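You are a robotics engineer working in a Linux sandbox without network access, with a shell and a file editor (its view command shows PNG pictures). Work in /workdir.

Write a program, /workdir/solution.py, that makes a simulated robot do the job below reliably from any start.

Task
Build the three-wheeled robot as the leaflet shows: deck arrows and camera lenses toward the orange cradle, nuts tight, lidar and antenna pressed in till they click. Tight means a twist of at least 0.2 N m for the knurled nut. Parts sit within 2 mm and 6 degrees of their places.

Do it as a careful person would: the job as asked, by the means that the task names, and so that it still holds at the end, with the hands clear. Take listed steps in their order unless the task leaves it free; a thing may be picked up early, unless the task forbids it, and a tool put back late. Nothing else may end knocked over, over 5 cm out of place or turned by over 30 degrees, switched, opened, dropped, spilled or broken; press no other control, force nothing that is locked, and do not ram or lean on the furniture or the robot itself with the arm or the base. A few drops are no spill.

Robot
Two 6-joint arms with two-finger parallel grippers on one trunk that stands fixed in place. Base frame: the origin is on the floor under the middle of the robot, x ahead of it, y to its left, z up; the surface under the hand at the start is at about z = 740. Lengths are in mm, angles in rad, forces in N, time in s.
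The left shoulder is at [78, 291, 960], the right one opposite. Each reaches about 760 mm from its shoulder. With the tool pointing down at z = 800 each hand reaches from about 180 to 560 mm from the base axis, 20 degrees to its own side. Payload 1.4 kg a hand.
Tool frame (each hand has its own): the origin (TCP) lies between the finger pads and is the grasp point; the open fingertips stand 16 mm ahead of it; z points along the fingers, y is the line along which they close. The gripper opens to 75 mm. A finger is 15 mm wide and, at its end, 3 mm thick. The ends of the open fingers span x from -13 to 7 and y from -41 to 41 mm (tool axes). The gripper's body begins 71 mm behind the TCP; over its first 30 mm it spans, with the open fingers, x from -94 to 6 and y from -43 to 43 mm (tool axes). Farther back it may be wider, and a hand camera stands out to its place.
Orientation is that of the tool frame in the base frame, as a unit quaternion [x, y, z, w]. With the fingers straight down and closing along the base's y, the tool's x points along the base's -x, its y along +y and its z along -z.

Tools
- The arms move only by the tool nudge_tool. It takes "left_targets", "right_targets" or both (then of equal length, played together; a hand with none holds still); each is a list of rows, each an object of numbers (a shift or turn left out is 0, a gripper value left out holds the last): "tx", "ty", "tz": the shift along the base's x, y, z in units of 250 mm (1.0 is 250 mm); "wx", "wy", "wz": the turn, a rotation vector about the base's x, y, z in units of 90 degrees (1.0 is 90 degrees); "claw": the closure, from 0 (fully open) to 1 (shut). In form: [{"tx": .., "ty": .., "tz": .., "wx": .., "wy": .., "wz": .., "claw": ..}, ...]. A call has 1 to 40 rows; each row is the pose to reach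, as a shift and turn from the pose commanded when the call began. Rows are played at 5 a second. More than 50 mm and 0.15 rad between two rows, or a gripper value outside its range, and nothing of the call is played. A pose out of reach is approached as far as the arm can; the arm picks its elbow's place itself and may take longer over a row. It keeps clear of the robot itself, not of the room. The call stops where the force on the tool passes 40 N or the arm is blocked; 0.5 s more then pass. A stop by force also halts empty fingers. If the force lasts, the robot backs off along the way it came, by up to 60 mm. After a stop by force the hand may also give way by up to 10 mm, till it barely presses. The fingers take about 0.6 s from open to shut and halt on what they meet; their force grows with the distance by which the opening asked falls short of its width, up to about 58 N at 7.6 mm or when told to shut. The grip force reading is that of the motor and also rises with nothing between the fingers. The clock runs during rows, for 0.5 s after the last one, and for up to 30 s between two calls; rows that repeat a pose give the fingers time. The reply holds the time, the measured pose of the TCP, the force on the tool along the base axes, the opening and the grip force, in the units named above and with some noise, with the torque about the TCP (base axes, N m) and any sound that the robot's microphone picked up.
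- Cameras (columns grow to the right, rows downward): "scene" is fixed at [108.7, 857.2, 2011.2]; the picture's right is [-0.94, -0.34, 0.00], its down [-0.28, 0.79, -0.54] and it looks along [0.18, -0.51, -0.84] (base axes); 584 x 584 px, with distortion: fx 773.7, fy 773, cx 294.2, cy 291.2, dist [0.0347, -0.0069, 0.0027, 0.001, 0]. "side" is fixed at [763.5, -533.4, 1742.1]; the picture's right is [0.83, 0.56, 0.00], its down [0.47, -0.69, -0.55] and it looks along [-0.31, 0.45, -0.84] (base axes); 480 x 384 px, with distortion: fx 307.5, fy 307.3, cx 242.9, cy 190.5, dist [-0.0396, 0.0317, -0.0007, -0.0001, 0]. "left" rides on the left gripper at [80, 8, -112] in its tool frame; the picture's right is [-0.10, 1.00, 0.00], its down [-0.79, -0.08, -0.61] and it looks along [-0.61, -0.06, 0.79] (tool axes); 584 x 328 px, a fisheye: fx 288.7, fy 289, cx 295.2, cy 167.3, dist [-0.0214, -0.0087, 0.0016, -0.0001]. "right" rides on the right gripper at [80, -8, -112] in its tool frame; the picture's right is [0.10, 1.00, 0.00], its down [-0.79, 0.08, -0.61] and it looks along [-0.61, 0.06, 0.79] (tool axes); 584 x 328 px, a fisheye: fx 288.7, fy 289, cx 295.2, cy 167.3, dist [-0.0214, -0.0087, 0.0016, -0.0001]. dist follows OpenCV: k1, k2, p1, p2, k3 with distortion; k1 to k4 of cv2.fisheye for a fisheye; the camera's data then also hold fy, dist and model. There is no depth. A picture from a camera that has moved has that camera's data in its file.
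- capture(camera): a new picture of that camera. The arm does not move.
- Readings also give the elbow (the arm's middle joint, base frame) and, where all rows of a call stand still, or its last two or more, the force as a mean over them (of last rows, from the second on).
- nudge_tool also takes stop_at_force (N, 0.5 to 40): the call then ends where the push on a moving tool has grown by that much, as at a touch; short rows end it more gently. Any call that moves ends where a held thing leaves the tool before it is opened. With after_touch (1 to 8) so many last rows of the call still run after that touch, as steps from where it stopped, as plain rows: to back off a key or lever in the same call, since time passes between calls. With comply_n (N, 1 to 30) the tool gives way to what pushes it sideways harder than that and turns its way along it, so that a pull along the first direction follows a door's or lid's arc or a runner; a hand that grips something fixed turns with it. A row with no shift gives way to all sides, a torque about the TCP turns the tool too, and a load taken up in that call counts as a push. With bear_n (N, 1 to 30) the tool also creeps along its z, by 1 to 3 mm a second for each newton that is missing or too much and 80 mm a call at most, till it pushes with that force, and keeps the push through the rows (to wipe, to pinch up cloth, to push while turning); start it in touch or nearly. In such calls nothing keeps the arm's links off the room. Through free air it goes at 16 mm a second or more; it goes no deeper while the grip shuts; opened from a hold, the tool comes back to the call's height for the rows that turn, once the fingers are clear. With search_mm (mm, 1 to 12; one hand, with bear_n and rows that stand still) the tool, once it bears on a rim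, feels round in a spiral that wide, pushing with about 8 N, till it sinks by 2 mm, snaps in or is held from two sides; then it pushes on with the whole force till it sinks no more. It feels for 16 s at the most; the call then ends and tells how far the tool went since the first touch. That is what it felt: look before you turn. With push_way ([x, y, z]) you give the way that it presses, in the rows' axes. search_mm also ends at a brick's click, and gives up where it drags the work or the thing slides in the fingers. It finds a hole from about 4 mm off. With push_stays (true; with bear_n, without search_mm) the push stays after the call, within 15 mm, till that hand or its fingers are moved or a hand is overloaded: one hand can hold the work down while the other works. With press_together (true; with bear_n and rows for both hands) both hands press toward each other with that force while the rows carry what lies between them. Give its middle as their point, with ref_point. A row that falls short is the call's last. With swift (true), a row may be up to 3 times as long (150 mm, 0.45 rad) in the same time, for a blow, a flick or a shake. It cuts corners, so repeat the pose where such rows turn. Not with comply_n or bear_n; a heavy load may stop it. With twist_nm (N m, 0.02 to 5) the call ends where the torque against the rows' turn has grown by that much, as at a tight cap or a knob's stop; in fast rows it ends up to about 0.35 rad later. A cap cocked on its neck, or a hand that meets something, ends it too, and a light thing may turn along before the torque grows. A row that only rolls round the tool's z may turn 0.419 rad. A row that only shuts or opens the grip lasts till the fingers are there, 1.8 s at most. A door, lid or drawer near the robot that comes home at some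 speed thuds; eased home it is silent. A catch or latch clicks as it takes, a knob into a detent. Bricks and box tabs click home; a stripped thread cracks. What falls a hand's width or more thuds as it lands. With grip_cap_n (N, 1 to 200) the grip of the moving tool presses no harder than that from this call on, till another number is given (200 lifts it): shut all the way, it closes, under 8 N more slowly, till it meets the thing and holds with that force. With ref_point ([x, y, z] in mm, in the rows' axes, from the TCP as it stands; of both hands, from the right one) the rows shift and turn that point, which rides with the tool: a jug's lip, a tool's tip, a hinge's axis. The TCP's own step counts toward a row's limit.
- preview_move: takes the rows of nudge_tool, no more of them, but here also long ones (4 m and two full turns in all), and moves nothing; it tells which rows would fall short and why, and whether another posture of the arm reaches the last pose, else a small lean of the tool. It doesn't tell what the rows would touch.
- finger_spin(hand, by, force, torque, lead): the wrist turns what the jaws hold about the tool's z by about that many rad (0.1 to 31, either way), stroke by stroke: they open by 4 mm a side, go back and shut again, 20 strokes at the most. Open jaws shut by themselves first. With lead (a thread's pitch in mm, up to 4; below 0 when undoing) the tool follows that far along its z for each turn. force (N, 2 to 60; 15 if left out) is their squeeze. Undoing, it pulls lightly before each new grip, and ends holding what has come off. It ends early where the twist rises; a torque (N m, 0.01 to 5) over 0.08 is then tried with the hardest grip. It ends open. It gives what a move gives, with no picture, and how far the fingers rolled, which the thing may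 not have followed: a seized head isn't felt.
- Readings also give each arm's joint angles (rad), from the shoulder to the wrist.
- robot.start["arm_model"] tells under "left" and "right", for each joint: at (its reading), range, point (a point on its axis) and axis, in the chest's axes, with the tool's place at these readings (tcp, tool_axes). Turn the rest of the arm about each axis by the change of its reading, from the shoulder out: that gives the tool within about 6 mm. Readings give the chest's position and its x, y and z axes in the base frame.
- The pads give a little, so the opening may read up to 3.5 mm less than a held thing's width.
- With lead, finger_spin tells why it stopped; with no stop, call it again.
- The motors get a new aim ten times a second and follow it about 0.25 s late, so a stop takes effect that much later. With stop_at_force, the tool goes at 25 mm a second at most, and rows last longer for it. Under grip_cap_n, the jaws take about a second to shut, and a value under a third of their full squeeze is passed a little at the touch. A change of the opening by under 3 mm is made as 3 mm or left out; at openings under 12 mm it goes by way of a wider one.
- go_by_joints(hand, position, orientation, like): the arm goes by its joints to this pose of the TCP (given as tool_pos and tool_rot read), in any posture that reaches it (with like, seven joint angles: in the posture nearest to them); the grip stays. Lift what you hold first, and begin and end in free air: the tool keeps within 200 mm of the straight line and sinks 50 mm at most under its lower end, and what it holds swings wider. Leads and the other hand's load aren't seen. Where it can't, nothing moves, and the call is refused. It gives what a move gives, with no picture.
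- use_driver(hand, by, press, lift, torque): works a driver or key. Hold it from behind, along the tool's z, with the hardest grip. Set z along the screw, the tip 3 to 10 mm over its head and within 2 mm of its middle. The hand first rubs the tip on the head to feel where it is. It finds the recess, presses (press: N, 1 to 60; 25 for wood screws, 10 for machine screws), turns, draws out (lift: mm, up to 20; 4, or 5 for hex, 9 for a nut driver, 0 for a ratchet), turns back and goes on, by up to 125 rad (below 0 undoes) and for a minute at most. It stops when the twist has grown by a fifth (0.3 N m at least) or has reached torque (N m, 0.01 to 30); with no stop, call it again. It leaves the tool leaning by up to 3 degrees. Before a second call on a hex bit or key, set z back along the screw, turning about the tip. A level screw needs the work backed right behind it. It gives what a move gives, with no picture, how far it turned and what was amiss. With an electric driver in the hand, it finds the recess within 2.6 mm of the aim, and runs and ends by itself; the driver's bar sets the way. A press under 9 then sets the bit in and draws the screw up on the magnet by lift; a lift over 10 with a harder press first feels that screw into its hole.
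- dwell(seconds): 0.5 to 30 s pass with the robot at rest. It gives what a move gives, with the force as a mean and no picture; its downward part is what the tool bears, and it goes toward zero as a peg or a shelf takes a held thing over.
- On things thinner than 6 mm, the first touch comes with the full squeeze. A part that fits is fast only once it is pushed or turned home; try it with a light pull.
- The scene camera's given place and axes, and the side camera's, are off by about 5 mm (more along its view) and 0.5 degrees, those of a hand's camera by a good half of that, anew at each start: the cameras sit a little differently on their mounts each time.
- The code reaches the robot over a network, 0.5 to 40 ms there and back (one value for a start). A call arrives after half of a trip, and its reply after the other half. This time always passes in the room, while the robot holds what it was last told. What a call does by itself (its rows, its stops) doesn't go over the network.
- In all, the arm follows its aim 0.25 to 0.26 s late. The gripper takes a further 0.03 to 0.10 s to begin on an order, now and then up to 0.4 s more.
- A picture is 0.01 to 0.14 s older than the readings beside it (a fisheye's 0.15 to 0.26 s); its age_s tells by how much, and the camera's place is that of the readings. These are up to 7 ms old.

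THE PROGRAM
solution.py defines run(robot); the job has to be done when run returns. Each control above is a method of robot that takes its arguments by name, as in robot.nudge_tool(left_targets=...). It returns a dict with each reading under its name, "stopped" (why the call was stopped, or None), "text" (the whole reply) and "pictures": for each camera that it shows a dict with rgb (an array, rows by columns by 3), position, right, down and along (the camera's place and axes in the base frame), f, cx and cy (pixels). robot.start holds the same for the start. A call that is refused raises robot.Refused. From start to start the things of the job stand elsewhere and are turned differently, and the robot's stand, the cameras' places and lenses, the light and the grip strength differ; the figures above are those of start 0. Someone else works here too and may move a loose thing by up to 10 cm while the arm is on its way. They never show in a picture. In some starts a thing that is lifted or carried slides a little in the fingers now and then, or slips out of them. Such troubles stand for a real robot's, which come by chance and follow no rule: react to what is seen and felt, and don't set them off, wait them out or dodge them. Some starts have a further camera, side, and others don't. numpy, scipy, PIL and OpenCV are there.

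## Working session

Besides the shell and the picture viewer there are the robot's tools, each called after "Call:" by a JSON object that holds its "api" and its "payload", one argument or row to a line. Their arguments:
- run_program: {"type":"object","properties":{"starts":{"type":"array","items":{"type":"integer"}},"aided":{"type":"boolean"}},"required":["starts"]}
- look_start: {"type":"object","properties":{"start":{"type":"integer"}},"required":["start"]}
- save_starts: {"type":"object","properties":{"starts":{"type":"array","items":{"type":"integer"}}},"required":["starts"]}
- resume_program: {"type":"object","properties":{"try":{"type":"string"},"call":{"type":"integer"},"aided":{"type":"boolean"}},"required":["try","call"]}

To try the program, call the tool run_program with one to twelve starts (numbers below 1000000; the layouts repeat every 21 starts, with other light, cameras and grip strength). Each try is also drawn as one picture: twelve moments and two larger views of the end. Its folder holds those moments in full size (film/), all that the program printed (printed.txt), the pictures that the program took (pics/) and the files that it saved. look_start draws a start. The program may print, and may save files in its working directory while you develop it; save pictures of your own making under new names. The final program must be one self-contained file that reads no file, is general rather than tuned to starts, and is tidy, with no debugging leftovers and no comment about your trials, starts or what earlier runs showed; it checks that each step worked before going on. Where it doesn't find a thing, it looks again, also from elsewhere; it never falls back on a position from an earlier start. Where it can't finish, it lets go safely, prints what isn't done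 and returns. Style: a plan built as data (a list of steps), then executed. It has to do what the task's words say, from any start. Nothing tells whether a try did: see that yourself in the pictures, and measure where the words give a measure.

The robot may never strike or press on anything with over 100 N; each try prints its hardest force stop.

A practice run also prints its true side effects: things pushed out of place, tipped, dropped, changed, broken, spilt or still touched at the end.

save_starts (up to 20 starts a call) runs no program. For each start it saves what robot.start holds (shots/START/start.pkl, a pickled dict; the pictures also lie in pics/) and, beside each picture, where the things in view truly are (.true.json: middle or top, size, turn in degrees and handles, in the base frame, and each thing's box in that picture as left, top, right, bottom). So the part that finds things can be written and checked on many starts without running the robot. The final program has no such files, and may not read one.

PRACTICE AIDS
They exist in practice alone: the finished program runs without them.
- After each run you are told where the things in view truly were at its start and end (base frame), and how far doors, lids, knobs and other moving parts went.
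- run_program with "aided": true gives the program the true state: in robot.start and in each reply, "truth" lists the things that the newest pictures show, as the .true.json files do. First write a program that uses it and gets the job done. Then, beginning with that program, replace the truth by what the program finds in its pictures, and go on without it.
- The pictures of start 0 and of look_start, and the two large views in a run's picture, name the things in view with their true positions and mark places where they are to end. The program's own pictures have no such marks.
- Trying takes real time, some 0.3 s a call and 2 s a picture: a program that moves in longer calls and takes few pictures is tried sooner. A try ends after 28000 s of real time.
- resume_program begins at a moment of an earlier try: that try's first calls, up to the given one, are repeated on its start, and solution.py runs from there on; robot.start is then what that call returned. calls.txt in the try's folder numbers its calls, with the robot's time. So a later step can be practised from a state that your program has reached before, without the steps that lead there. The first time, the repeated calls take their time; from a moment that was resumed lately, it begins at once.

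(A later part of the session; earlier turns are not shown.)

View /workdir/tmp/a.png

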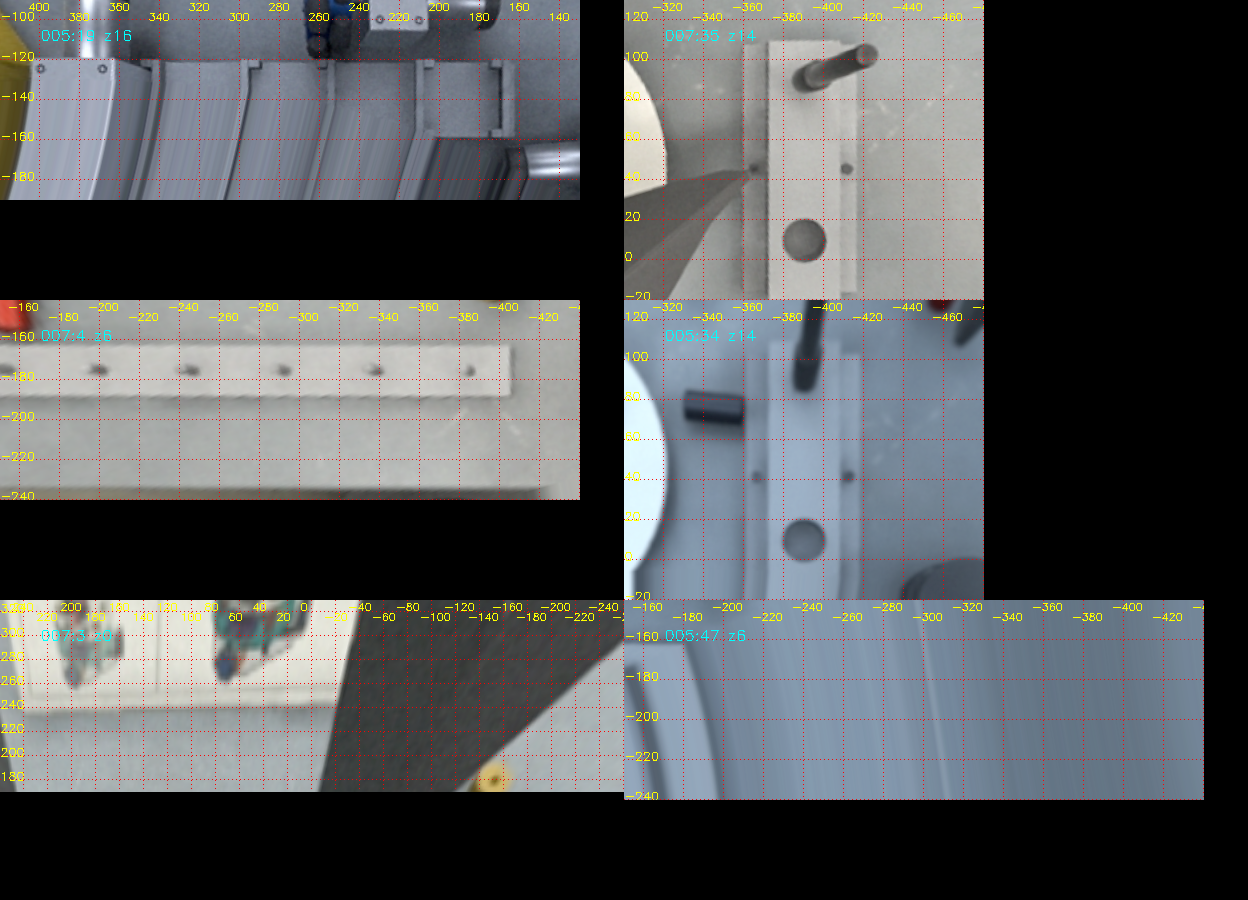

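```bash
cd /workdir && ls -la . src dev tmp runs && wc -l src/* dev/*.py
```

```text
.:
total 56
drwxr-xr-x 10 agent agent 4096 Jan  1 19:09 .
drwxr-xr-x 22 root  root  4096 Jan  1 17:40 ..
drwx------  3 agent agent 4096 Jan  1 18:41 .config
drwxr-xr-x  2 agent agent 4096 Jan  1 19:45 dev
drwxr-xr-x  2 agent agent 4096 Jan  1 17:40 pics
drwxr-xr-x  9 agent agent 4096 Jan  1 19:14 runs
drwxr-xr-x 42 agent agent 4096 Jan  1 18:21 shots
-rw-r--r--  1 agent agent 9183 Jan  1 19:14 solution.py
drwxr-xr-x  2 agent agent 4096 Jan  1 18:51 src
drwxr-xr-x  3 agent agent 4096 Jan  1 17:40 start0
drwxr-xr-x  2 agent agent 4096 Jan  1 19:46 tmp

dev:
total 64
drwxr-xr-x  2 agent agent 4096 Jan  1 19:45 .
drwxr-xr-x 10 agent agent 4096 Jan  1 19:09 ..
-rw-r--r--  1 agent agent 2343 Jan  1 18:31 base.py
-rw-r--r--  1 agent agent 4952 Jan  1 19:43 batch.py
-rw-r--r--  1 agent agent  844 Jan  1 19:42 bview.py
-rw-r--r--  1 agent agent 2146 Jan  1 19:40 devvis.py
-rw-r--r--  1 agent agent 3319 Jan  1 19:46 dims.json
-rw-r--r--  1 agent agent 4642 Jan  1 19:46 dims.py
-rw-r--r--  1 agent agent 2955 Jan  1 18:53 explore2.py
-rw-r--r--  1 agent agent 4556 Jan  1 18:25 explore_lib.py
-rw-r--r--  1 agent agent 3258 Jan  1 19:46 fingers.py
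-rw-r--r--  1 agent agent 1006 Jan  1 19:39 mk008.py
-rw-r--r--  1 agent agent 2062 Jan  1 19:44 seq.py

runs:
total 36
drwxr-xr-x  9 agent agent 4096 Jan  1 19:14 .
drwxr-xr-x 10 agent agent 4096 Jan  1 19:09 ..
drwxr-xr-x  3 agent agent 4096 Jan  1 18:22 003_start21
drwxr-xr-x  4 agent agent 4096 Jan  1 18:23 004_start0
drwxr-xr-x  4 agent agent 4096 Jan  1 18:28 005_start12
drwxr-xr-x  4 agent agent 4096 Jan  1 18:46 006_start9
drwxr-xr-x  4 agent agent 4096 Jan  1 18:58 007_start38
drwxr-xr-x  4 agent agent 4096 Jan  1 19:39 008_start38
drwxr-xr-x  4 agent agent 4096 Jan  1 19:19 009_start17

src:
total 44
drwxr-xr-x  2 agent agent  4096 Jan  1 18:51 .
drwxr-xr-x 10 agent agent  4096 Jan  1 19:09 ..
-rw-r--r--  1 agent agent  5608 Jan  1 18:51 a_math.py
-rw-r--r--  1 agent agent  6173 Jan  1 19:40 b_shapes.py
-rw-r--r--  1 agent agent 20054 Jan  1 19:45 d_vision.py

tmp:
total 16904
drwxr-xr-x  2 agent agent    4096 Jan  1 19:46 .
drwxr-xr-x 10 agent agent    4096 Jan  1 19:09 ..
-rw-r--r--  1 agent agent  829083 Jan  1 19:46 a.png
-rw-r--r--  1 agent agent 1778596 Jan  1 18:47 b.png
-rw-r--r--  1 agent agent    1581 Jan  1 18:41 ba.py
-rw-r--r--  1 agent agent  391154 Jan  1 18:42 ba005.pkl
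-rw-r--r--  1 agent agent    1551 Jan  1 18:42 ba2.py
-rw-r--r--  1 agent agent   29662 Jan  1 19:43 batch.pkl
-rw-r--r--  1 agent agent     771 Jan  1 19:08 crop.py
-rw-r--r--  1 agent agent    1427 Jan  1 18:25 e1.py
-rw-r--r--  1 agent agent    1302 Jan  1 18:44 e2.py
-rw-r--r--  1 agent agent    1235 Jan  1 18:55 e3.py
-rw-r--r--  1 agent agent    2521 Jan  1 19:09 e4.py
-rw-r--r--  1 agent agent    1672 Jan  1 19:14 e5.py
-rw-r--r--  1 agent agent     912 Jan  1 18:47 g.py
-rw-r--r--  1 agent agent    1100 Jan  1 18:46 j.py
-rw-r--r--  1 agent agent     803 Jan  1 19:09 j2.py
-rw-r--r--  1 agent agent    1536 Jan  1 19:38 j3.py
-rw-r--r--  1 agent agent    2266 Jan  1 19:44 jm.py
-rw-r--r--  1 agent agent    2131 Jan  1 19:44 jm2.py
-rw-r--r--  1 agent agent     517 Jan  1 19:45 jm3.py
-rw-r--r--  1 agent agent    1120 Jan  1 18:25 k.py
-rw-r--r--  1 agent agent 2750154 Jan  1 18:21 m0.png
-rw-r--r--  1 agent agent 2984360 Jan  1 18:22 m1.png
-rw-r--r--  1 agent agent 2956049 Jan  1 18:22 m2.png
-rw-r--r--  1 agent agent 2932350 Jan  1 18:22 m3.png
-rw-r--r--  1 agent agent 2465474 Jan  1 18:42 match005.pkl
-rw-r--r--  1 agent agent     597 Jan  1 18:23 mm.py
-rw-r--r--  1 agent agent     639 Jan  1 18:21 mont.py
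-rw-r--r--  1 agent agent   13413 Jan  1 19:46 mounts.pkl
-rw-r--r--  1 agent agent     550 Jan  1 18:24 o.py
-rw-r--r--  1 agent agent     518 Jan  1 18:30 o2.py
-rw-r--r--  1 agent agent     842 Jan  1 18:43 o3.py
-rw-r--r--  1 agent agent    1299 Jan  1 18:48 o4.py
-rw-r--r--  1 agent agent     275 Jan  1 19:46 o5.py
-rw-r--r--  1 agent agent    1281 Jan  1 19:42 res.py
-rw-r--r--  1 agent agent   30687 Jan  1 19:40 seq.pkl
-rw-r--r--  1 agent agent     613 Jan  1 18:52 sharp.py
-rw-r--r--  1 agent agent     959 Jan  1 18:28 show.py
-rw-r--r--  1 agent agent     958 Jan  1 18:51 t1.py
-rw-r--r--  1 agent agent     654 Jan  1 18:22 tr.py
-rw-r--r--  1 agent agent     824 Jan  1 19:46 tri.py
  150 src/a_math.py
  111 src/b_shapes.py
  385 src/d_vision.py
   46 dev/base.py
   74 dev/batch.py
   10 dev/bview.py
   34 dev/devvis.py
   38 dev/dims.py
   45 dev/explore2.py
   81 dev/explore_lib.py
   49 dev/fingers.py
   16 dev/mk008.py
   35 dev/seq.py
 1074 total
```

```bash
cd /workdir && cat src/a_math.py src/b_shapes.py
```

```text
"""Builds the three-wheeled robot of the leaflet with two soft arms.

Every part has a model of convex solids. Fitting these models to the edges in the pictures tells where
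the parts are and, in the same filter, how far the arms truly are from their readings. A planner picks
hand and grasp so that both the pick and the seat can be reached, by way of the bench where need be.
PLAN lists the leaflet's steps; each is checked by eye and by feel before the next one begins.
Lengths are in mm, angles in rad unless a name or a call says degrees.
"""
import itertools
from dataclasses import dataclass

import cv2
import numpy as np
from numpy import radians
from numpy.linalg import norm
from scipy.spatial import ConvexHull
from scipy.spatial.transform import Rotation

BENCH = 740.0
UP = np.array([0.0, 0.0, 1.0])
HANDS = ("left", "right")


# ---------------------------------------------------------------- poses

def pose(rotation=np.eye(3), at=(0, 0, 0)):
    rotation, at = np.asarray(rotation, float), np.asarray(at, float)
    out = np.zeros(np.broadcast_shapes(rotation.shape[:-2], at.shape[:-1]) + (4, 4))
    out[..., :3, :3], out[..., :3, 3], out[..., 3, 3] = rotation, at, 1
    return out


def turn(axis, angle):
    """The pose (or poses) turned about x, y or z."""
    angle = np.asarray(angle, float)
    i, j = {"x": (1, 2), "y": (2, 0), "z": (0, 1)}[axis]
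    out = np.tile(np.eye(4), angle.shape + (1, 1))
    out[..., i, i] = out[..., j, j] = np.cos(angle)
    out[..., j, i], out[..., i, j] = np.sin(angle), -np.sin(angle)
    return out


def shift(x=0.0, y=0.0, z=0.0):
    return pose(at=np.stack(np.broadcast_arrays(x, y, z), -1))


def inverse(frame):
    back = np.swapaxes(frame[..., :3, :3], -1, -2)
    return pose(back, -(back @ frame[..., :3, 3:])[..., 0])


def carry(frame, points):
    """Points of a frame (or of each of several) in the frame's parent."""
    return np.asarray(points, float) @ np.swapaxes(frame[..., :3, :3], -1, -2) + (
        frame[..., None, :3, 3] if frame.ndim > 2 else frame[:3, 3])


def spin(vector):
    return Rotation.from_rotvec(vector).as_matrix()


def twisted(frame, twist):
    """The frame shifted by twist[:3] and turned about its own origin by twist[3:], in its parent's axes."""
    return pose(spin(twist[3:]) @ frame[:3, :3], frame[:3, 3] + twist[:3])


def twist_between(start, end):
    return np.r_[end[:3, 3] - start[:3, 3], Rotation.from_matrix(end[:3, :3] @ start[:3, :3].T).as_rotvec()]


def twist_at(offset):
    """Takes a twist to a point that lies at this offset from the twist's own."""
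    out = np.eye(6)
    out[:3, 3:] = np.cross(np.eye(3), offset).T
    return out


def twist_axes(frame):
    return np.kron(np.eye(2), frame[:3, :3])


def unit(vectors):
    return vectors / np.maximum(norm(vectors, axis=-1, keepdims=True), 1e-12)


def spread(*sigmas):
    """Covariance of a pose from its spread in x, y, z (mm) and about x, y, z (degrees)."""
    return np.diag(np.r_[sigmas[:3], radians(sigmas[3:])] ** 2)


# ---------------------------------------------------------------- arm geometry

SIDE = {"left": -1, "right": 1}
JOINT_LOW = np.array([-2.55, -1.535, 0.035, -1.535, -1.535, -2.059])
JOINT_HIGH = np.array([2.55, 2.059, 3.054, 1.535, 1.535, 2.059])
LINKS = np.array([(0, 0, 0), (20, 0, 0), (0, 0, 264), (-60, 0, 245), (0, 0, 74), (0, 0, 0), (44, 0, 166.3)], float)
JOINT_AXES = "zyyyxz"


def arm_base(hand):
    return np.array([60.0, -300.0 * SIDE[hand], 960.0])


def arm_frames(hand, joints):
    """The frames of the six joints and of the tool."""
    frame, frames = pose(at=arm_base(hand)), []
    for k, axis in enumerate(JOINT_AXES):
        frame = frame @ pose(at=LINKS[k]) @ turn(axis, joints[..., k])
        frames.append(frame)
    return frames + [frame @ pose(at=LINKS[6])]


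def tool_at(hand, joints):
    return arm_frames(hand, joints)[-1]


def jacobian(hand, joints, point):
    frames = arm_frames(hand, joints)
    axes = np.array([frame[:3, "xyz".index(axis)] for frame, axis in zip(frames, JOINT_AXES)])
    levers = point - np.array([frame[:3, 3] for frame in frames[:6]])
    return np.vstack([np.cross(axes, levers).T, axes.T])


def joints_for(hand, tool):
    """Joint angles for tool poses; nan where the arm is too short."""
    wrist = tool[..., :3, 3] - tool[..., :3, :3] @ LINKS[6] - arm_base(hand)
    heading = np.arctan2(wrist[..., 1], wrist[..., 0])
    m = turn("z", -heading) @ tool
    pitch = np.arctan2(m[..., 0, 2], m[..., 2, 2]) % (2 * np.pi)
    out = np.hypot(wrist[..., 0], wrist[..., 1]) - LINKS[1, 0] - LINKS[4, 2] * np.sin(pitch)
    high = wrist[..., 2] - LINKS[4, 2] * np.cos(pitch)
    upper, fore = norm(LINKS[2]), norm(LINKS[3])
    cosine = (out ** 2 + high ** 2 - upper ** 2 - fore ** 2) / (2 * upper * fore)
    bend = np.arccos(np.where(abs(cosine) <= 1, cosine, np.nan))
    shoulder = np.arctan2(out, high) - np.arctan2(fore * np.sin(bend), upper + fore * np.cos(bend))
    elbow = bend + np.arctan2(-LINKS[3, 0], LINKS[3, 2])
    return np.stack([heading, shoulder, elbow, pitch - shoulder - elbow,
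                     -np.arcsin(np.clip(m[..., 1, 2], -1, 1)), np.arctan2(m[..., 1, 0], m[..., 1, 1])], -1)


def gravity_load(hand, joints):
    """Roughly the arm's own weight on each joint, N m."""
    frames = arm_frames(hand, joints)
    masses = [(1, 1.4, (0, 0, 132)), (2, 1.0, (-45, 0, 125)), (3, 0.45, (45, 0, 65)), (5, 0.9, (3, 0, 50))]
    load = np.zeros(6)
    for link, mass, middle in masses:
        load[:link + 1] -= 0.00981 * mass * jacobian(hand, joints, carry(frames[link], middle))[2, :link + 1]
    return load


# ---------------------------------------------------------------- shapes

# Colour seen from above with the bench as (1, 1, 1), and how much its brightness varies.
MATERIALS = {
    "unknown": ((1.0, 1.0, 1.0), 0.8), "bench": ((1.0, 1.0, 1.0), 0.22), "fixture": ((1.15, 1.15, 1.15), 0.3),
    "black": ((0.33, 0.33, 0.33), 0.12), "dark": ((0.48, 0.48, 0.48), 0.18), "hole": ((0.45, 0.45, 0.45), 0.35),
    "gripper": ((0.33, 0.33, 0.33), 0.12), "steel": ((0.95, 0.95, 0.95), 0.45), "alloy": ((1.4, 1.4, 1.4), 0.45),
    "plate": ((1.7, 1.7, 1.7), 0.3), "white": ((1.9, 1.88, 1.8), 0.2), "wood": ((1.35, 1.0, 0.5), 0.3),
    "teal": ((0.45, 1.15, 1.1), 0.2), "orange": ((1.9, 0.95, 0.3), 0.3), "red": ((1.6, 0.42, 0.33), 0.25),
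    "brass": ((1.5, 1.2, 0.45), 0.35), "yellow": ((1.85, 1.5, 0.25), 0.3), "purple": ((0.6, 0.27, 0.95), 0.2),
    "blue": ((0.2, 0.45, 1.0), 0.25), "rubber": ((0.33, 0.33, 0.33), 0.15), "fins": ((0.5, 0.22, 0.8), 0.25),
    "label": ((1.5, 1.5, 1.5), 0.5),
}
MATERIAL_NAMES = list(MATERIALS)
TO_TONES = np.array([[1 / 3, 1 / 3, 1 / 3], [0.6, -0.6, 0], [0.3, 0.3, -0.6]]).T
MATERIAL_TONES = np.array([colour for colour, _ in MATERIALS.values()]) @ TO_TONES
MATERIAL_SPREAD = np.array([varies for _, varies in MATERIALS.values()])


def prism(outline, bottom, top, material):
    return np.array([(x, y, z) for z in (bottom, top) for x, y in outline], float), material


def box(xs, ys, zs, material):
    return prism(list(itertools.product(xs, ys)), *zs, material)


def cylinder(radius, bottom, top, material, at=(0, 0), top_radius=None, sides=24):
    angles = np.arange(sides) * 2 * np.pi / sides
    ring = np.c_[np.cos(angles), np.sin(angles), 0 * angles] * 2 / (1 + np.cos(np.pi / sides))
    return np.vstack([ring * radius + (*at, bottom), ring * (top_radius or radius) + (*at, top)]), material


def moved(frame, solids):
    return [(carry(frame, points), material) for points, material in solids]


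def threefold(solids):
    return [solid for k in range(3) for solid in moved(turn("z", k * 2 * np.pi / 3), solids)]


def rim(middle, half_x, half_y, wall, bottom, top):
    """A rectangular frame, given by its inner half sizes."""
    x0, x1, y = middle - half_x, middle + half_x, half_y + wall
    return [box(xs, ys, (bottom, top), "black") for xs, ys in (
        ((x0 - wall, x0), (-y, y)), ((x1, x1 + wall), (-y, y)),
        ((x0 - wall, x1 + wall), (half_y, y)), ((x0 - wall, x1 + wall), (-y, -half_y)))]


class Shape:
    """Convex solids, with points along their edges and over their faces."""

    def __init__(self, solids, step=2.0):
        self.solids = solids
        self.corners = np.vstack([points for points, _ in solids])
        self.middle = (self.corners.min(0) + self.corners.max(0)) / 2
        self.radius = norm(self.corners - self.middle, axis=1).max()
        planes, edges, faces, first = [], [], [], 0
        for points, material in solids:
            hull = ConvexHull(points)
            face = np.argmax(abs(hull.equations[:, None] - hull.equations).max(2) < 1e-4, axis=1)
            planes.append(hull.equations[np.unique(face)])
            for i, neighbours in enumerate(hull.neighbors):
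                for j in neighbours[(neighbours > i) & (face[neighbours] != face[i])]:
                    a, b = np.intersect1d(hull.simplices[i], hull.simplices[j])
                    count = max(1, int(norm(points[a] - points[b]) / step))
                    edges += [(first + a, first + b, (k + 0.5) / count, *hull.equations[i, :3], *hull.equations[j, :3])
                              for k in range(count)]
                faces.append((points[hull.simplices[i]], hull.equations[i, :3], MATERIAL_NAMES.index(material)))
            first += len(points)
        self.planes = np.vstack(planes)
        self.starts = np.cumsum([0] + [len(p) for p in planes[:-1]])
        self.plane_solid = np.repeat(np.arange(len(planes)), [len(p) for p in planes])
        self.materials = np.array([MATERIAL_NAMES.index(material) for _, material in solids])
        edges = np.array(edges)
        self.edge_ends, self.edge_part = edges[:, :2].astype(int), edges[:, 2:3]
        a, b = self.corners[self.edge_ends.T]
        self.edge_points, self.edge_ways = a + (b - a) * self.edge_part, unit(b - a)
        self.edge_faces = edges[:, 3:6], edges[:, 6:9]
        self.edge_round = (edges[:, 3:6] * edges[:, 6:9]).sum(1) > 0.85
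        self._cover(faces)

    def _cover(self, faces, count=6000):
        corners, normals, materials = (np.array(column) for column in zip(*faces))
        areas = norm(np.cross(corners[:, 1] - corners[:, 0], corners[:, 2] - corners[:, 0]), axis=1) / 2
        random = np.random.default_rng(0)
        face = random.choice(len(areas), count, p=areas / areas.sum())
        points = (corners[face] * random.dirichlet((1, 1, 1), count)[..., None]).sum(1)
        outer = self.distance(points + 0.3 * normals[face]) > 0
        self.skin, self.skin_normals = points[outer], normals[face][outer]
        self.skin_materials, self.skin_area = materials[face][outer], areas.sum() * outer.mean()

    def distance(self, points):
        """Distance from the surface, negative inside (too small off corners)."""
        heights = points @ self.planes[:, :3].T + self.planes[:, 3]
        return np.maximum.reduceat(heights, self.starts, axis=1).min(1)

    def hit(self, origin, ways):
        """Depth (inf for a miss), material and normal at which rays from one point meet the shape."""
        heights = (self.planes[:, :3] @ origin + self.planes[:, 3]).astype(np.float32)
        slopes = (ways @ self.planes[:, :3].T).astype(np.float32) + np.float32(1e-12)
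        depths = -heights / slopes
        entries = np.where(slopes < 0, depths, -np.inf)
        enter = np.maximum.reduceat(entries, self.starts, axis=1)
        leave = np.minimum.reduceat(np.where(slopes < 0, np.inf, depths), self.starts, axis=1)
        enter = np.where((enter < leave) & (enter > 0), enter, np.inf)
        solid = enter.argmin(1)
        plane = np.where(self.plane_solid == solid[:, None], entries, -np.inf).argmax(1)
        return enter.min(1), self.materials[solid], self.planes[plane, :3]
```

```bash
cd /workdir && cat src/d_vision.py
```

```text
# ---------------------------------------------------------------- pictures

class Picture:
    """One picture with its lens. Its tones are brightness and two colour differences, the bench being (1, 0, 0)."""

    def __init__(self, camera, data):
        self.camera, self.rgb = camera, np.asarray(data["rgb"])
        self.focal = np.array([data["f"], data.get("fy", data["f"])])
        self.centre = np.array([data["cx"], data["cy"]])
        self.fisheye = data.get("model") == "fisheye"
        self.dist = np.asarray(data.get("dist", np.zeros(5)), float)
        u, _, v = np.linalg.svd(np.array([data["right"], data["down"], data["along"]], float).T)
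        self.read_pose = pose(u @ v, data["position"])
        self.size = np.array(self.rgb.shape[1::-1])
        self.tones = self.posture = None

    def balance(self, bench_colour):
        self.tones = (cv2.GaussianBlur(self.rgb.astype(np.float32), (0, 0), 0.6) / bench_colour @ TO_TONES
                      ).astype(np.float32)

    def pixels(self, points):
        """Pixels of points that are given in the camera's frame."""
        k = self.dist
        if self.fisheye:
            off = np.hypot(points[..., 0], points[..., 1]) + 1e-9
            angle = np.minimum(np.arctan2(off, points[..., 2]), 1.4)
            flat = points[..., :2] * (angle * np.polyval([*k[3::-1], 1], angle ** 2) / off)[..., None]
        else:
            x, y = (np.clip(points[..., i] / np.maximum(points[..., 2], 1e-3), -1.3, 1.3) for i in (0, 1))
            r2 = x * x + y * y
            gain = np.polyval([k[4], k[1], k[0], 1], r2)
            flat = np.stack([x * gain + 2 * k[2] * x * y + k[3] * (r2 + 2 * x * x),
                             y * gain + k[2] * (r2 + 2 * y * y) + 2 * k[3] * x * y], -1)
        return flat * self.focal + self.centre

    def rays(self, pixels):
        matrix = np.array([[self.focal[0], 0, self.centre[0]], [0, self.focal[1], self.centre[1]], [0, 0, 1]])
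        undo = cv2.fisheye.undistortPoints if self.fisheye else cv2.undistortPoints
        flat = undo(np.ascontiguousarray(pixels, float).reshape(-1, 1, 2), matrix, self.dist)[:, 0]
        return unit(np.c_[flat, np.ones(len(flat))])

    def shows(self, pixels, border=3):
        inside = ((pixels > border) & (pixels < self.size - 1 - border)).all(-1)
        return inside & (norm((pixels - self.centre) / self.focal, axis=-1) < 0.98) if self.fisheye else inside


def sample(image, pixels):
    """The image's values at a two-dimensional array of pixels."""
    pixels = np.asarray(pixels, np.float32)
    return cv2.remap(image, pixels[..., 0], pixels[..., 1], cv2.INTER_LINEAR, borderMode=cv2.BORDER_REPLICATE)


# ---------------------------------------------------------------- what is known, and how well

class Belief:
    """A Kalman filter over named blocks of six numbers, each a pose or a plain vector."""

    def __init__(self):
        self.values, self.slots, self.cov = {}, {}, np.zeros((0, 0))

    def span(self, name):
        return slice(6 * self.slots[name], 6 * self.slots[name] + 6)

    def put(self, name, value, cov, follows=None):
        """(Re)defines a block whose error is noise of this covariance plus a linear map of other blocks' errors."""
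        if name not in self.slots:
            self.slots[name] = min(set(range(len(self.slots) + 1)) - set(self.slots.values()))
            self.cov = np.pad(self.cov, (0, max(0, 6 * self.slots[name] + 6 - len(self.cov))))
        mapping = self.matrix(follows or {})
        cross, span = mapping @ self.cov, self.span(name)
        self.cov[span], self.cov[:, span] = cross, cross.T
        self.cov[span, span] = cross @ mapping.T + cov
        self.values[name] = value

    def loosen(self, name, cov):
        self.cov[self.span(name), self.span(name)] += cov

    def drop(self, name):
        self.slots.pop(name, None)
        self.values.pop(name, None)

    def matrix(self, parts):
        out = np.zeros((6, len(self.cov)))
        for name, part in parts.items():
            out[:, self.span(name)] += part
        return out

    def stepped(self, values, step):
        return {name: twisted(value, step[self.span(name)]) if value.ndim == 2 else value + step[self.span(name)]
                for name, value in values.items()}


@dataclass(eq=False)
class Body:
    """A rigid thing. Its pose is a block of the belief, in the base frame or in that of the hand that holds it."""
    kind: str
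    shape: Shape
    hand: str = None
    seated: bool = False


@dataclass
class Posture:
    """An arm as it was read, and the factors by which the blocks of its error model turn its joints."""
    hand: str
    joints: np.ndarray
    tool: np.ndarray
    factors: dict


@dataclass
class Edges:
    """Points on a body's visible edges, with the edges found across each of them in a picture."""
    index: np.ndarray
    pixels: np.ndarray
    normals: np.ndarray
    slopes: np.ndarray
    steps: np.ndarray
    filters: np.ndarray
    trust: np.ndarray
    offsets: np.ndarray = None
    scores: np.ndarray = None


class Sight:
    """Keeps the belief about arms, cameras and bodies, and corrects it from pictures."""

    def __init__(self):
        self.belief, self.bodies, self.postures, self.openings = Belief(), [], {}, {}
        self.bench_colours, self.bench_area = {}, np.array([[300.0, -450], [750, 450]])
        self.random = np.random.default_rng(1)
        self.fingers = {}
        for hand in HANDS:
            for block, degrees in JOINT_ERRORS.items():
                self.belief.put((hand, block), np.zeros(6), np.diag(radians(degrees) ** 2))
            self.belief.put((hand, "mount"), np.eye(4), spread(2.5, 2.5, 2.5, 0.35, 0.35, 0.35))
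            self.fingers[hand] = [Body(kind, SHAPES[kind], hand) for kind in ("finger+", "finger-", "palm")]

    # ---- arms and cameras

    def read(self, hand, joints, tool, opening):
        """Takes in an arm's readings. The part of its error that follows no rule fades as its joints move."""
        old = self.postures.get(hand)
        play = np.zeros(6)
        if old:
            travel = joints - old.joints
            travel *= abs(travel) > 0.0015
            play = np.clip(old.factors[hand, "play"] + travel / 0.004, -1, 1)
            keep = np.exp(-abs(travel) / 0.25 - norm(travel) / 1.0 - 0.05 * (travel != 0))
            block = hand, "rest"
            self.belief.put(block, self.belief.values[block] * keep,
                            np.diag(radians(JOINT_ERRORS["rest"]) ** 2 * (1 - keep ** 2)), {block: np.diag(keep)})
        self.postures[hand] = Posture(hand, joints, tool, self.factors(hand, joints, play))
        self.openings[hand] = opening
        for body, side in zip(self.fingers[hand], (0.5, -0.5, 0)):
            self.belief.put(body, shift(y=side * opening), spread(0.1, 0.3, 0.1, 0.02, 0.02, 0.02))

    @staticmethod
    def factors(hand, joints, play):
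        return {(hand, "zero"): np.ones(6), (hand, "sag"): gravity_load(hand, joints),
                (hand, "play"): play, (hand, "rest"): np.ones(6)}

    def joint_error(self, factors):
        return sum(self.belief.values[block] * factor for block, factor in factors.items())

    def take(self, camera, data):
        picture = Picture(camera, data)
        if camera in HANDS:
            now = self.postures[camera]
            rest = camera, "rest"
            self.belief.put(picture, self.belief.values[rest], np.diag(radians([0.02] * 6) ** 2), {rest: np.eye(6)})
            factors = {picture if block == rest else block: factor for block, factor in now.factors.items()}
            picture.posture = Posture(camera, now.joints, picture.read_pose, factors)
            picture.fingers = [(body.shape, inverse(picture.read_pose) @ now.tool @ self.belief.values[body])
                               for body in self.fingers[camera]]
        elif camera not in self.belief.values:
            self.belief.put(camera, np.eye(4), spread(5, 5, 8, 0.5, 0.5, 0.5))
        picture.balance(self.bench_colour(picture))
        return picture

    def bench_colour(self, picture):
        pixels = np.stack(np.meshgrid(*(np.arange(6, n, 12) for n in picture.size)), -1).reshape(-1, 2)
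        pixels = pixels[picture.shows(pixels)]
        _, material, _ = self.cast(picture, picture.rays(pixels))
        colours = picture.rgb[pixels[:, 1], pixels[:, 0]][material == MATERIAL_NAMES.index("bench")].astype(float)
        if len(colours) > 40:
            level = colours.sum(1)
            middling = (level >= np.percentile(level, 35)) & (level <= np.percentile(level, 70))
            self.bench_colours[picture.camera] = np.median(colours[middling], axis=0) + 1
        return self.bench_colours.get(picture.camera, np.full(3, 125.0))

    def true_frame(self, posture, local=np.eye(4)):
        """Where a frame that rides on the tool truly is, and how that depends on the blocks."""
        joints = posture.joints + self.joint_error(posture.factors)
        frame = tool_at(posture.hand, joints) @ inverse(tool_at(posture.hand, posture.joints)) @ posture.tool
        slopes = jacobian(posture.hand, joints, (frame @ local)[:3, 3])
        return frame, {block: slopes * factor for block, factor in posture.factors.items()}

    def linked(self, thing):
        """Pose of a body or of a picture's camera in the base frame, and its slopes by the blocks."""
        if isinstance(thing, Picture):
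            block = (thing.camera, "mount") if thing.posture else thing.camera
            local = self.belief.values[block]
            parent, parts = self.true_frame(thing.posture, local) if thing.posture else (thing.read_pose, {})
        else:
            block, local = thing, self.belief.values[thing]
            parent, parts = self.true_frame(self.postures[thing.hand], local) if thing.hand else (np.eye(4), {})
        return parent @ local, {**parts, block: twist_axes(parent)}

    def where(self, thing):
        return self.linked(thing)[0]

    def tool(self, hand):
        return self.true_frame(self.postures[hand])[0]

    def relation(self, body, other):
        """Matrix from the belief's error to the body's twist against another thing, about the body's origin."""
        (frame, parts), (other_frame, other_parts) = self.linked(body), self.linked(other)
        offset = frame[:3, 3] - other_frame[:3, 3]
        return self.belief.matrix(parts) - twist_at(offset) @ self.belief.matrix(other_parts)

    # ---- bodies

    def add(self, kind, frame, cov, follows=None):
        body = Body(kind, SHAPES[kind])
        self.bodies.append(body)
        self.belief.put(body, frame, cov, follows)
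        return body

    def forget(self, thing):
        self.belief.drop(thing)
        if thing in self.bodies:
            self.bodies.remove(thing)

    def cast(self, picture, rays, skip=None):
        """Depth, material and normal that each ray of the picture should meet."""
        camera = self.where(picture)
        origin, ways = camera[:3, 3], rays @ camera[:3, :3].T
        depth = np.where(ways[:, 2] < -0.01, (BENCH - origin[2]) / np.minimum(ways[:, 2], -0.01), 1e5)
        spot = origin[:2] + ways[:, :2] * depth[:, None]
        on_bench = ((spot > self.bench_area[0]) & (spot < self.bench_area[1])).all(1)
        material = np.where(on_bench, MATERIAL_NAMES.index("bench"), MATERIAL_NAMES.index("unknown"))
        normal = np.tile(UP, (len(rays), 1))
        scene = [(body.shape, self.where(body)) for body in self.bodies if body is not skip]
        if picture.posture:
            unmounted = camera @ inverse(self.belief.values[picture.camera, "mount"])
            scene += [(shape, unmounted @ local) for shape, local in picture.fingers]
        for shape, frame in scene:
            toward = carry(frame, shape.middle) - origin
            along = ways @ toward
            near = np.flatnonzero((toward @ toward - along ** 2 < shape.radius ** 2) & (along > -shape.radius))
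            if len(near):
                far, stuff, facing = shape.hit(carry(inverse(frame), origin), ways[near] @ frame[:3, :3])
                closer = far < depth[near]
                near = near[closer]
                depth[near], material[near], normal[near] = far[closer], stuff[closer], facing[closer] @ frame[:3, :3].T
        return depth, material, normal

    # ---- fitting a body to a picture

    def edges(self, picture, body, most=320):
        """The body's edges that the picture should show, with the step in tones that is expected across each."""
        shape, frame, camera = body.shape, self.where(body), self.where(picture)
        relative = inverse(camera) @ frame
        toward = shape.edge_points - inverse(relative)[:3, 3]
        front = [(faces * toward).sum(1) < 0 for faces in shape.edge_faces]
        index = np.flatnonzero(np.where(shape.edge_round, front[0] != front[1], front[0] | front[1]))
        points = carry(relative, shape.edge_points[index])
        pixels = picture.pixels(points)
        ways = picture.pixels(points + 0.2 * shape.edge_ways[index] @ relative[:3, :3].T) - pixels
        seen = np.flatnonzero(picture.shows(pixels) & (norm(ways, axis=1) * norm(points, axis=1) > 0.05 * picture.focal[0]))
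        cells = np.c_[pixels[seen] // 2.5, np.arctan2(ways[seen, 1], ways[seen, 0]) % np.pi // 0.8]
        seen = seen[np.unique(cells, axis=0, return_index=True)[1]]
        seen = self.random.permutation(seen)[:3 * most]
        if len(seen):
            seen = seen[self.cast(picture, unit(points[seen]))[0] > norm(points[seen], axis=1) - 0.7][:int(1.4 * most)]
        if len(seen) < 6:
            return None
        index, points, pixels = index[seen], points[seen], pixels[seen]
        normals = unit(ways[seen])[:, ::-1] * (1, -1)
        beside = pixels + np.array([-1.6, -0.3, 0.3, 1.6])[:, None, None] * normals
        depth, material, facing = (a.reshape(4, len(seen), *a.shape[1:]) for a in self.cast(picture, picture.rays(beside)))
        light = np.clip(0.62 + 0.38 * facing[..., 2], 0.45, 1)
        tones = MATERIAL_TONES[material] * light[..., None]
        steps = tones[2] - tones[1]
        varies = np.hypot(MATERIAL_SPREAD[material[1]], MATERIAL_SPREAD[material[2]])
        filters = steps / np.c_[varies, [0.12] * len(seen), [0.12] * len(seen)] ** 2
        trust = np.sqrt((filters * steps).sum(1))
        real = (material[1] != material[2]) | ((facing[1] * facing[2]).sum(1) < 0.8) | (abs(depth[1] - depth[2]) > 6)
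        clutter = norm(tones[0] - tones[1], axis=1) + norm(tones[3] - tones[2], axis=1)
        usable = real & (clutter < 0.6 * norm(steps, axis=1) + 0.05)
        gripper = material == MATERIAL_NAMES.index("gripper")
        usable &= gripper[1] != gripper[2] if body.kind.startswith("finger") else ~gripper.any(0)
        gradient = np.stack([(picture.pixels(points + 0.1 * way) - pixels) * 10 for way in camera[:3, :3]], -1)
        gradient = (gradient * normals[..., None]).sum(1)
        slopes = np.c_[gradient, np.cross(carry(camera, points) - frame[:3, 3], gradient)]
        keep = np.flatnonzero(usable)[:most]
        if len(keep) < 6:
            return None
        return Edges(*(a[keep] for a in (index, pixels, normals, slopes, steps, filters, trust)))

    @staticmethod
    def search(picture, edges, reach):
        """Finds the likeliest few edges across each point."""
        offsets = np.arange(-reach - 1.5, reach + 1.6, 0.5)
        line = edges.pixels[:, None] + offsets[:, None] * edges.normals[:, None]
        along = (edges.normals[:, ::-1] * (1, -1))[:, None]
        profile = sum(sample(picture.tones, line + k * along) for k in (-1, 0, 1)) / 3
        change = profile[:, 4:] - profile[:, :-4]
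        sure = edges.trust > 0.9
        expected = np.maximum((edges.filters * edges.steps).sum(1), 1e-6)
        response = np.where(sure[:, None], (change * edges.filters[:, None]).sum(2) / (0.5 * expected[:, None]),
                            abs(change[..., 0]) / 0.2)
        before, middle, after = response[:, :-2], response[:, 1:-1], response[:, 2:]
        peak = (middle > before) & (middle >= after) & (middle > 0.12) & picture.shows(line[:, 3:-3], 1)
        exact = offsets[3:-3] + 0.25 * (after - before) / np.maximum(2 * middle - before - after, 1e-6)
        score = np.where(peak, np.tanh(1.6 * middle), 0)
        best = np.argsort(-score / (1 + (exact / (1.5 * reach)) ** 2), axis=1)[:, :3 if reach < 8 else 5]
        edges.offsets = np.clip(np.take_along_axis(exact, best, 1), -99, 99)
        edges.scores = np.take_along_axis(score, best, 1)

    def match(self, edges, mean, cov, reach):
        """The twist that best lays the edges on those found: information, its gradient and the share matched."""
        weight = np.clip(edges.trust / 2, 0.25, 1)
        weight *= min(1, EDGE_COUNT / weight.sum())
        root = np.linalg.cholesky(cov + spread(0.02, 0.02, 0.02, 0.01, 0.01, 0.01))
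        slopes, offsets = edges.slopes @ root, edges.offsets - (edges.slopes @ mean)[:, None]

        def agree(guesses, width):
            misses = offsets - (guesses @ slopes.T)[..., None]
            fits = edges.scores / (1 + (misses / width) ** 2) ** 2
            best = fits.argmax(-1)[..., None]
            fits, misses = (np.take_along_axis(a, best, -1)[..., 0] for a in (fits, misses))
            return fits * weight, misses, 2 * fits @ weight - (guesses ** 2).sum(1) / 2

        guesses = np.zeros((1, 6))
        if reach > 4:
            tried = self.random.normal(size=(40 * int(reach), 6))
            guesses = np.vstack([guesses, tried[np.argsort(-agree(tried, max(2, reach / 6))[2])[:int(reach)]]])
        for width in np.r_[np.geomspace(max(2.5, reach / 5), 1.3, 8), 1.3, 1.3]:
            fits, misses, _ = agree(guesses, width)
            fits = fits / (EDGE_NOISE * width / 1.3) ** 2
            guesses = guesses + np.linalg.solve(np.einsum("gn,ni,nj->gij", fits, slopes, slopes, optimize=True) + np.eye(6),
                                                ((fits * misses) @ slopes - guesses)[..., None])[..., 0]
        fits, misses, merit = agree(guesses, 1.3)
        best = merit.argmax()
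        share = agree(guesses[best:best + 1], 2.0)[0].sum() / weight.sum()
        weighted = edges.slopes.T * fits[best] / EDGE_NOISE ** 2
        return weighted @ edges.slopes, weighted @ (misses[best] + edges.slopes @ (mean + root @ guesses[best])), share

    def fit(self, picture, body, least=0.45):
        """Corrects the belief by the body's edges in the picture, if at least that share of them is found.

        Returns the share, or None where the picture shows too little of the body.
        """
        belief = self.belief
        prior, step = belief.values, np.zeros(len(belief.cov))
        for attempt in range(4):
            edges = self.edges(picture, body)
            if edges is None:
                belief.values = prior
                return None
            relation = self.relation(body, picture)
            cross = belief.cov @ relation.T
            cov, done = relation @ cross, relation @ step
            unsure = np.sqrt(np.percentile(((edges.slopes @ cov) * edges.slopes).sum(1), 80))
            reach = np.ceil(np.clip(2.8 * unsure + 2.5, 3, 45) if attempt == 0 else min(4 + unsure / 2, 8))
            self.search(picture, edges, reach)
            if attempt == 0:
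                information, gradient, share = self.match(edges, np.zeros(6), cov, reach)
            else:
                information, gradient, share = self.match(edges, np.zeros(6), cov * min(1, 2 / unsure) ** 2, 4)
            gain = cross @ np.linalg.inv(np.eye(6) + information @ cov)
            step = gain @ (gradient + information @ done)
            belief.values = belief.stepped(prior, step)
            if np.percentile(abs(edges.slopes @ (relation @ step - done)), 90) < 1.2:
                break
        if share < least:
            belief.values = prior
        else:
            belief.cov -= gain @ information @ cross.T
            belief.cov = (belief.cov + belief.cov.T) / 2
        return share
```

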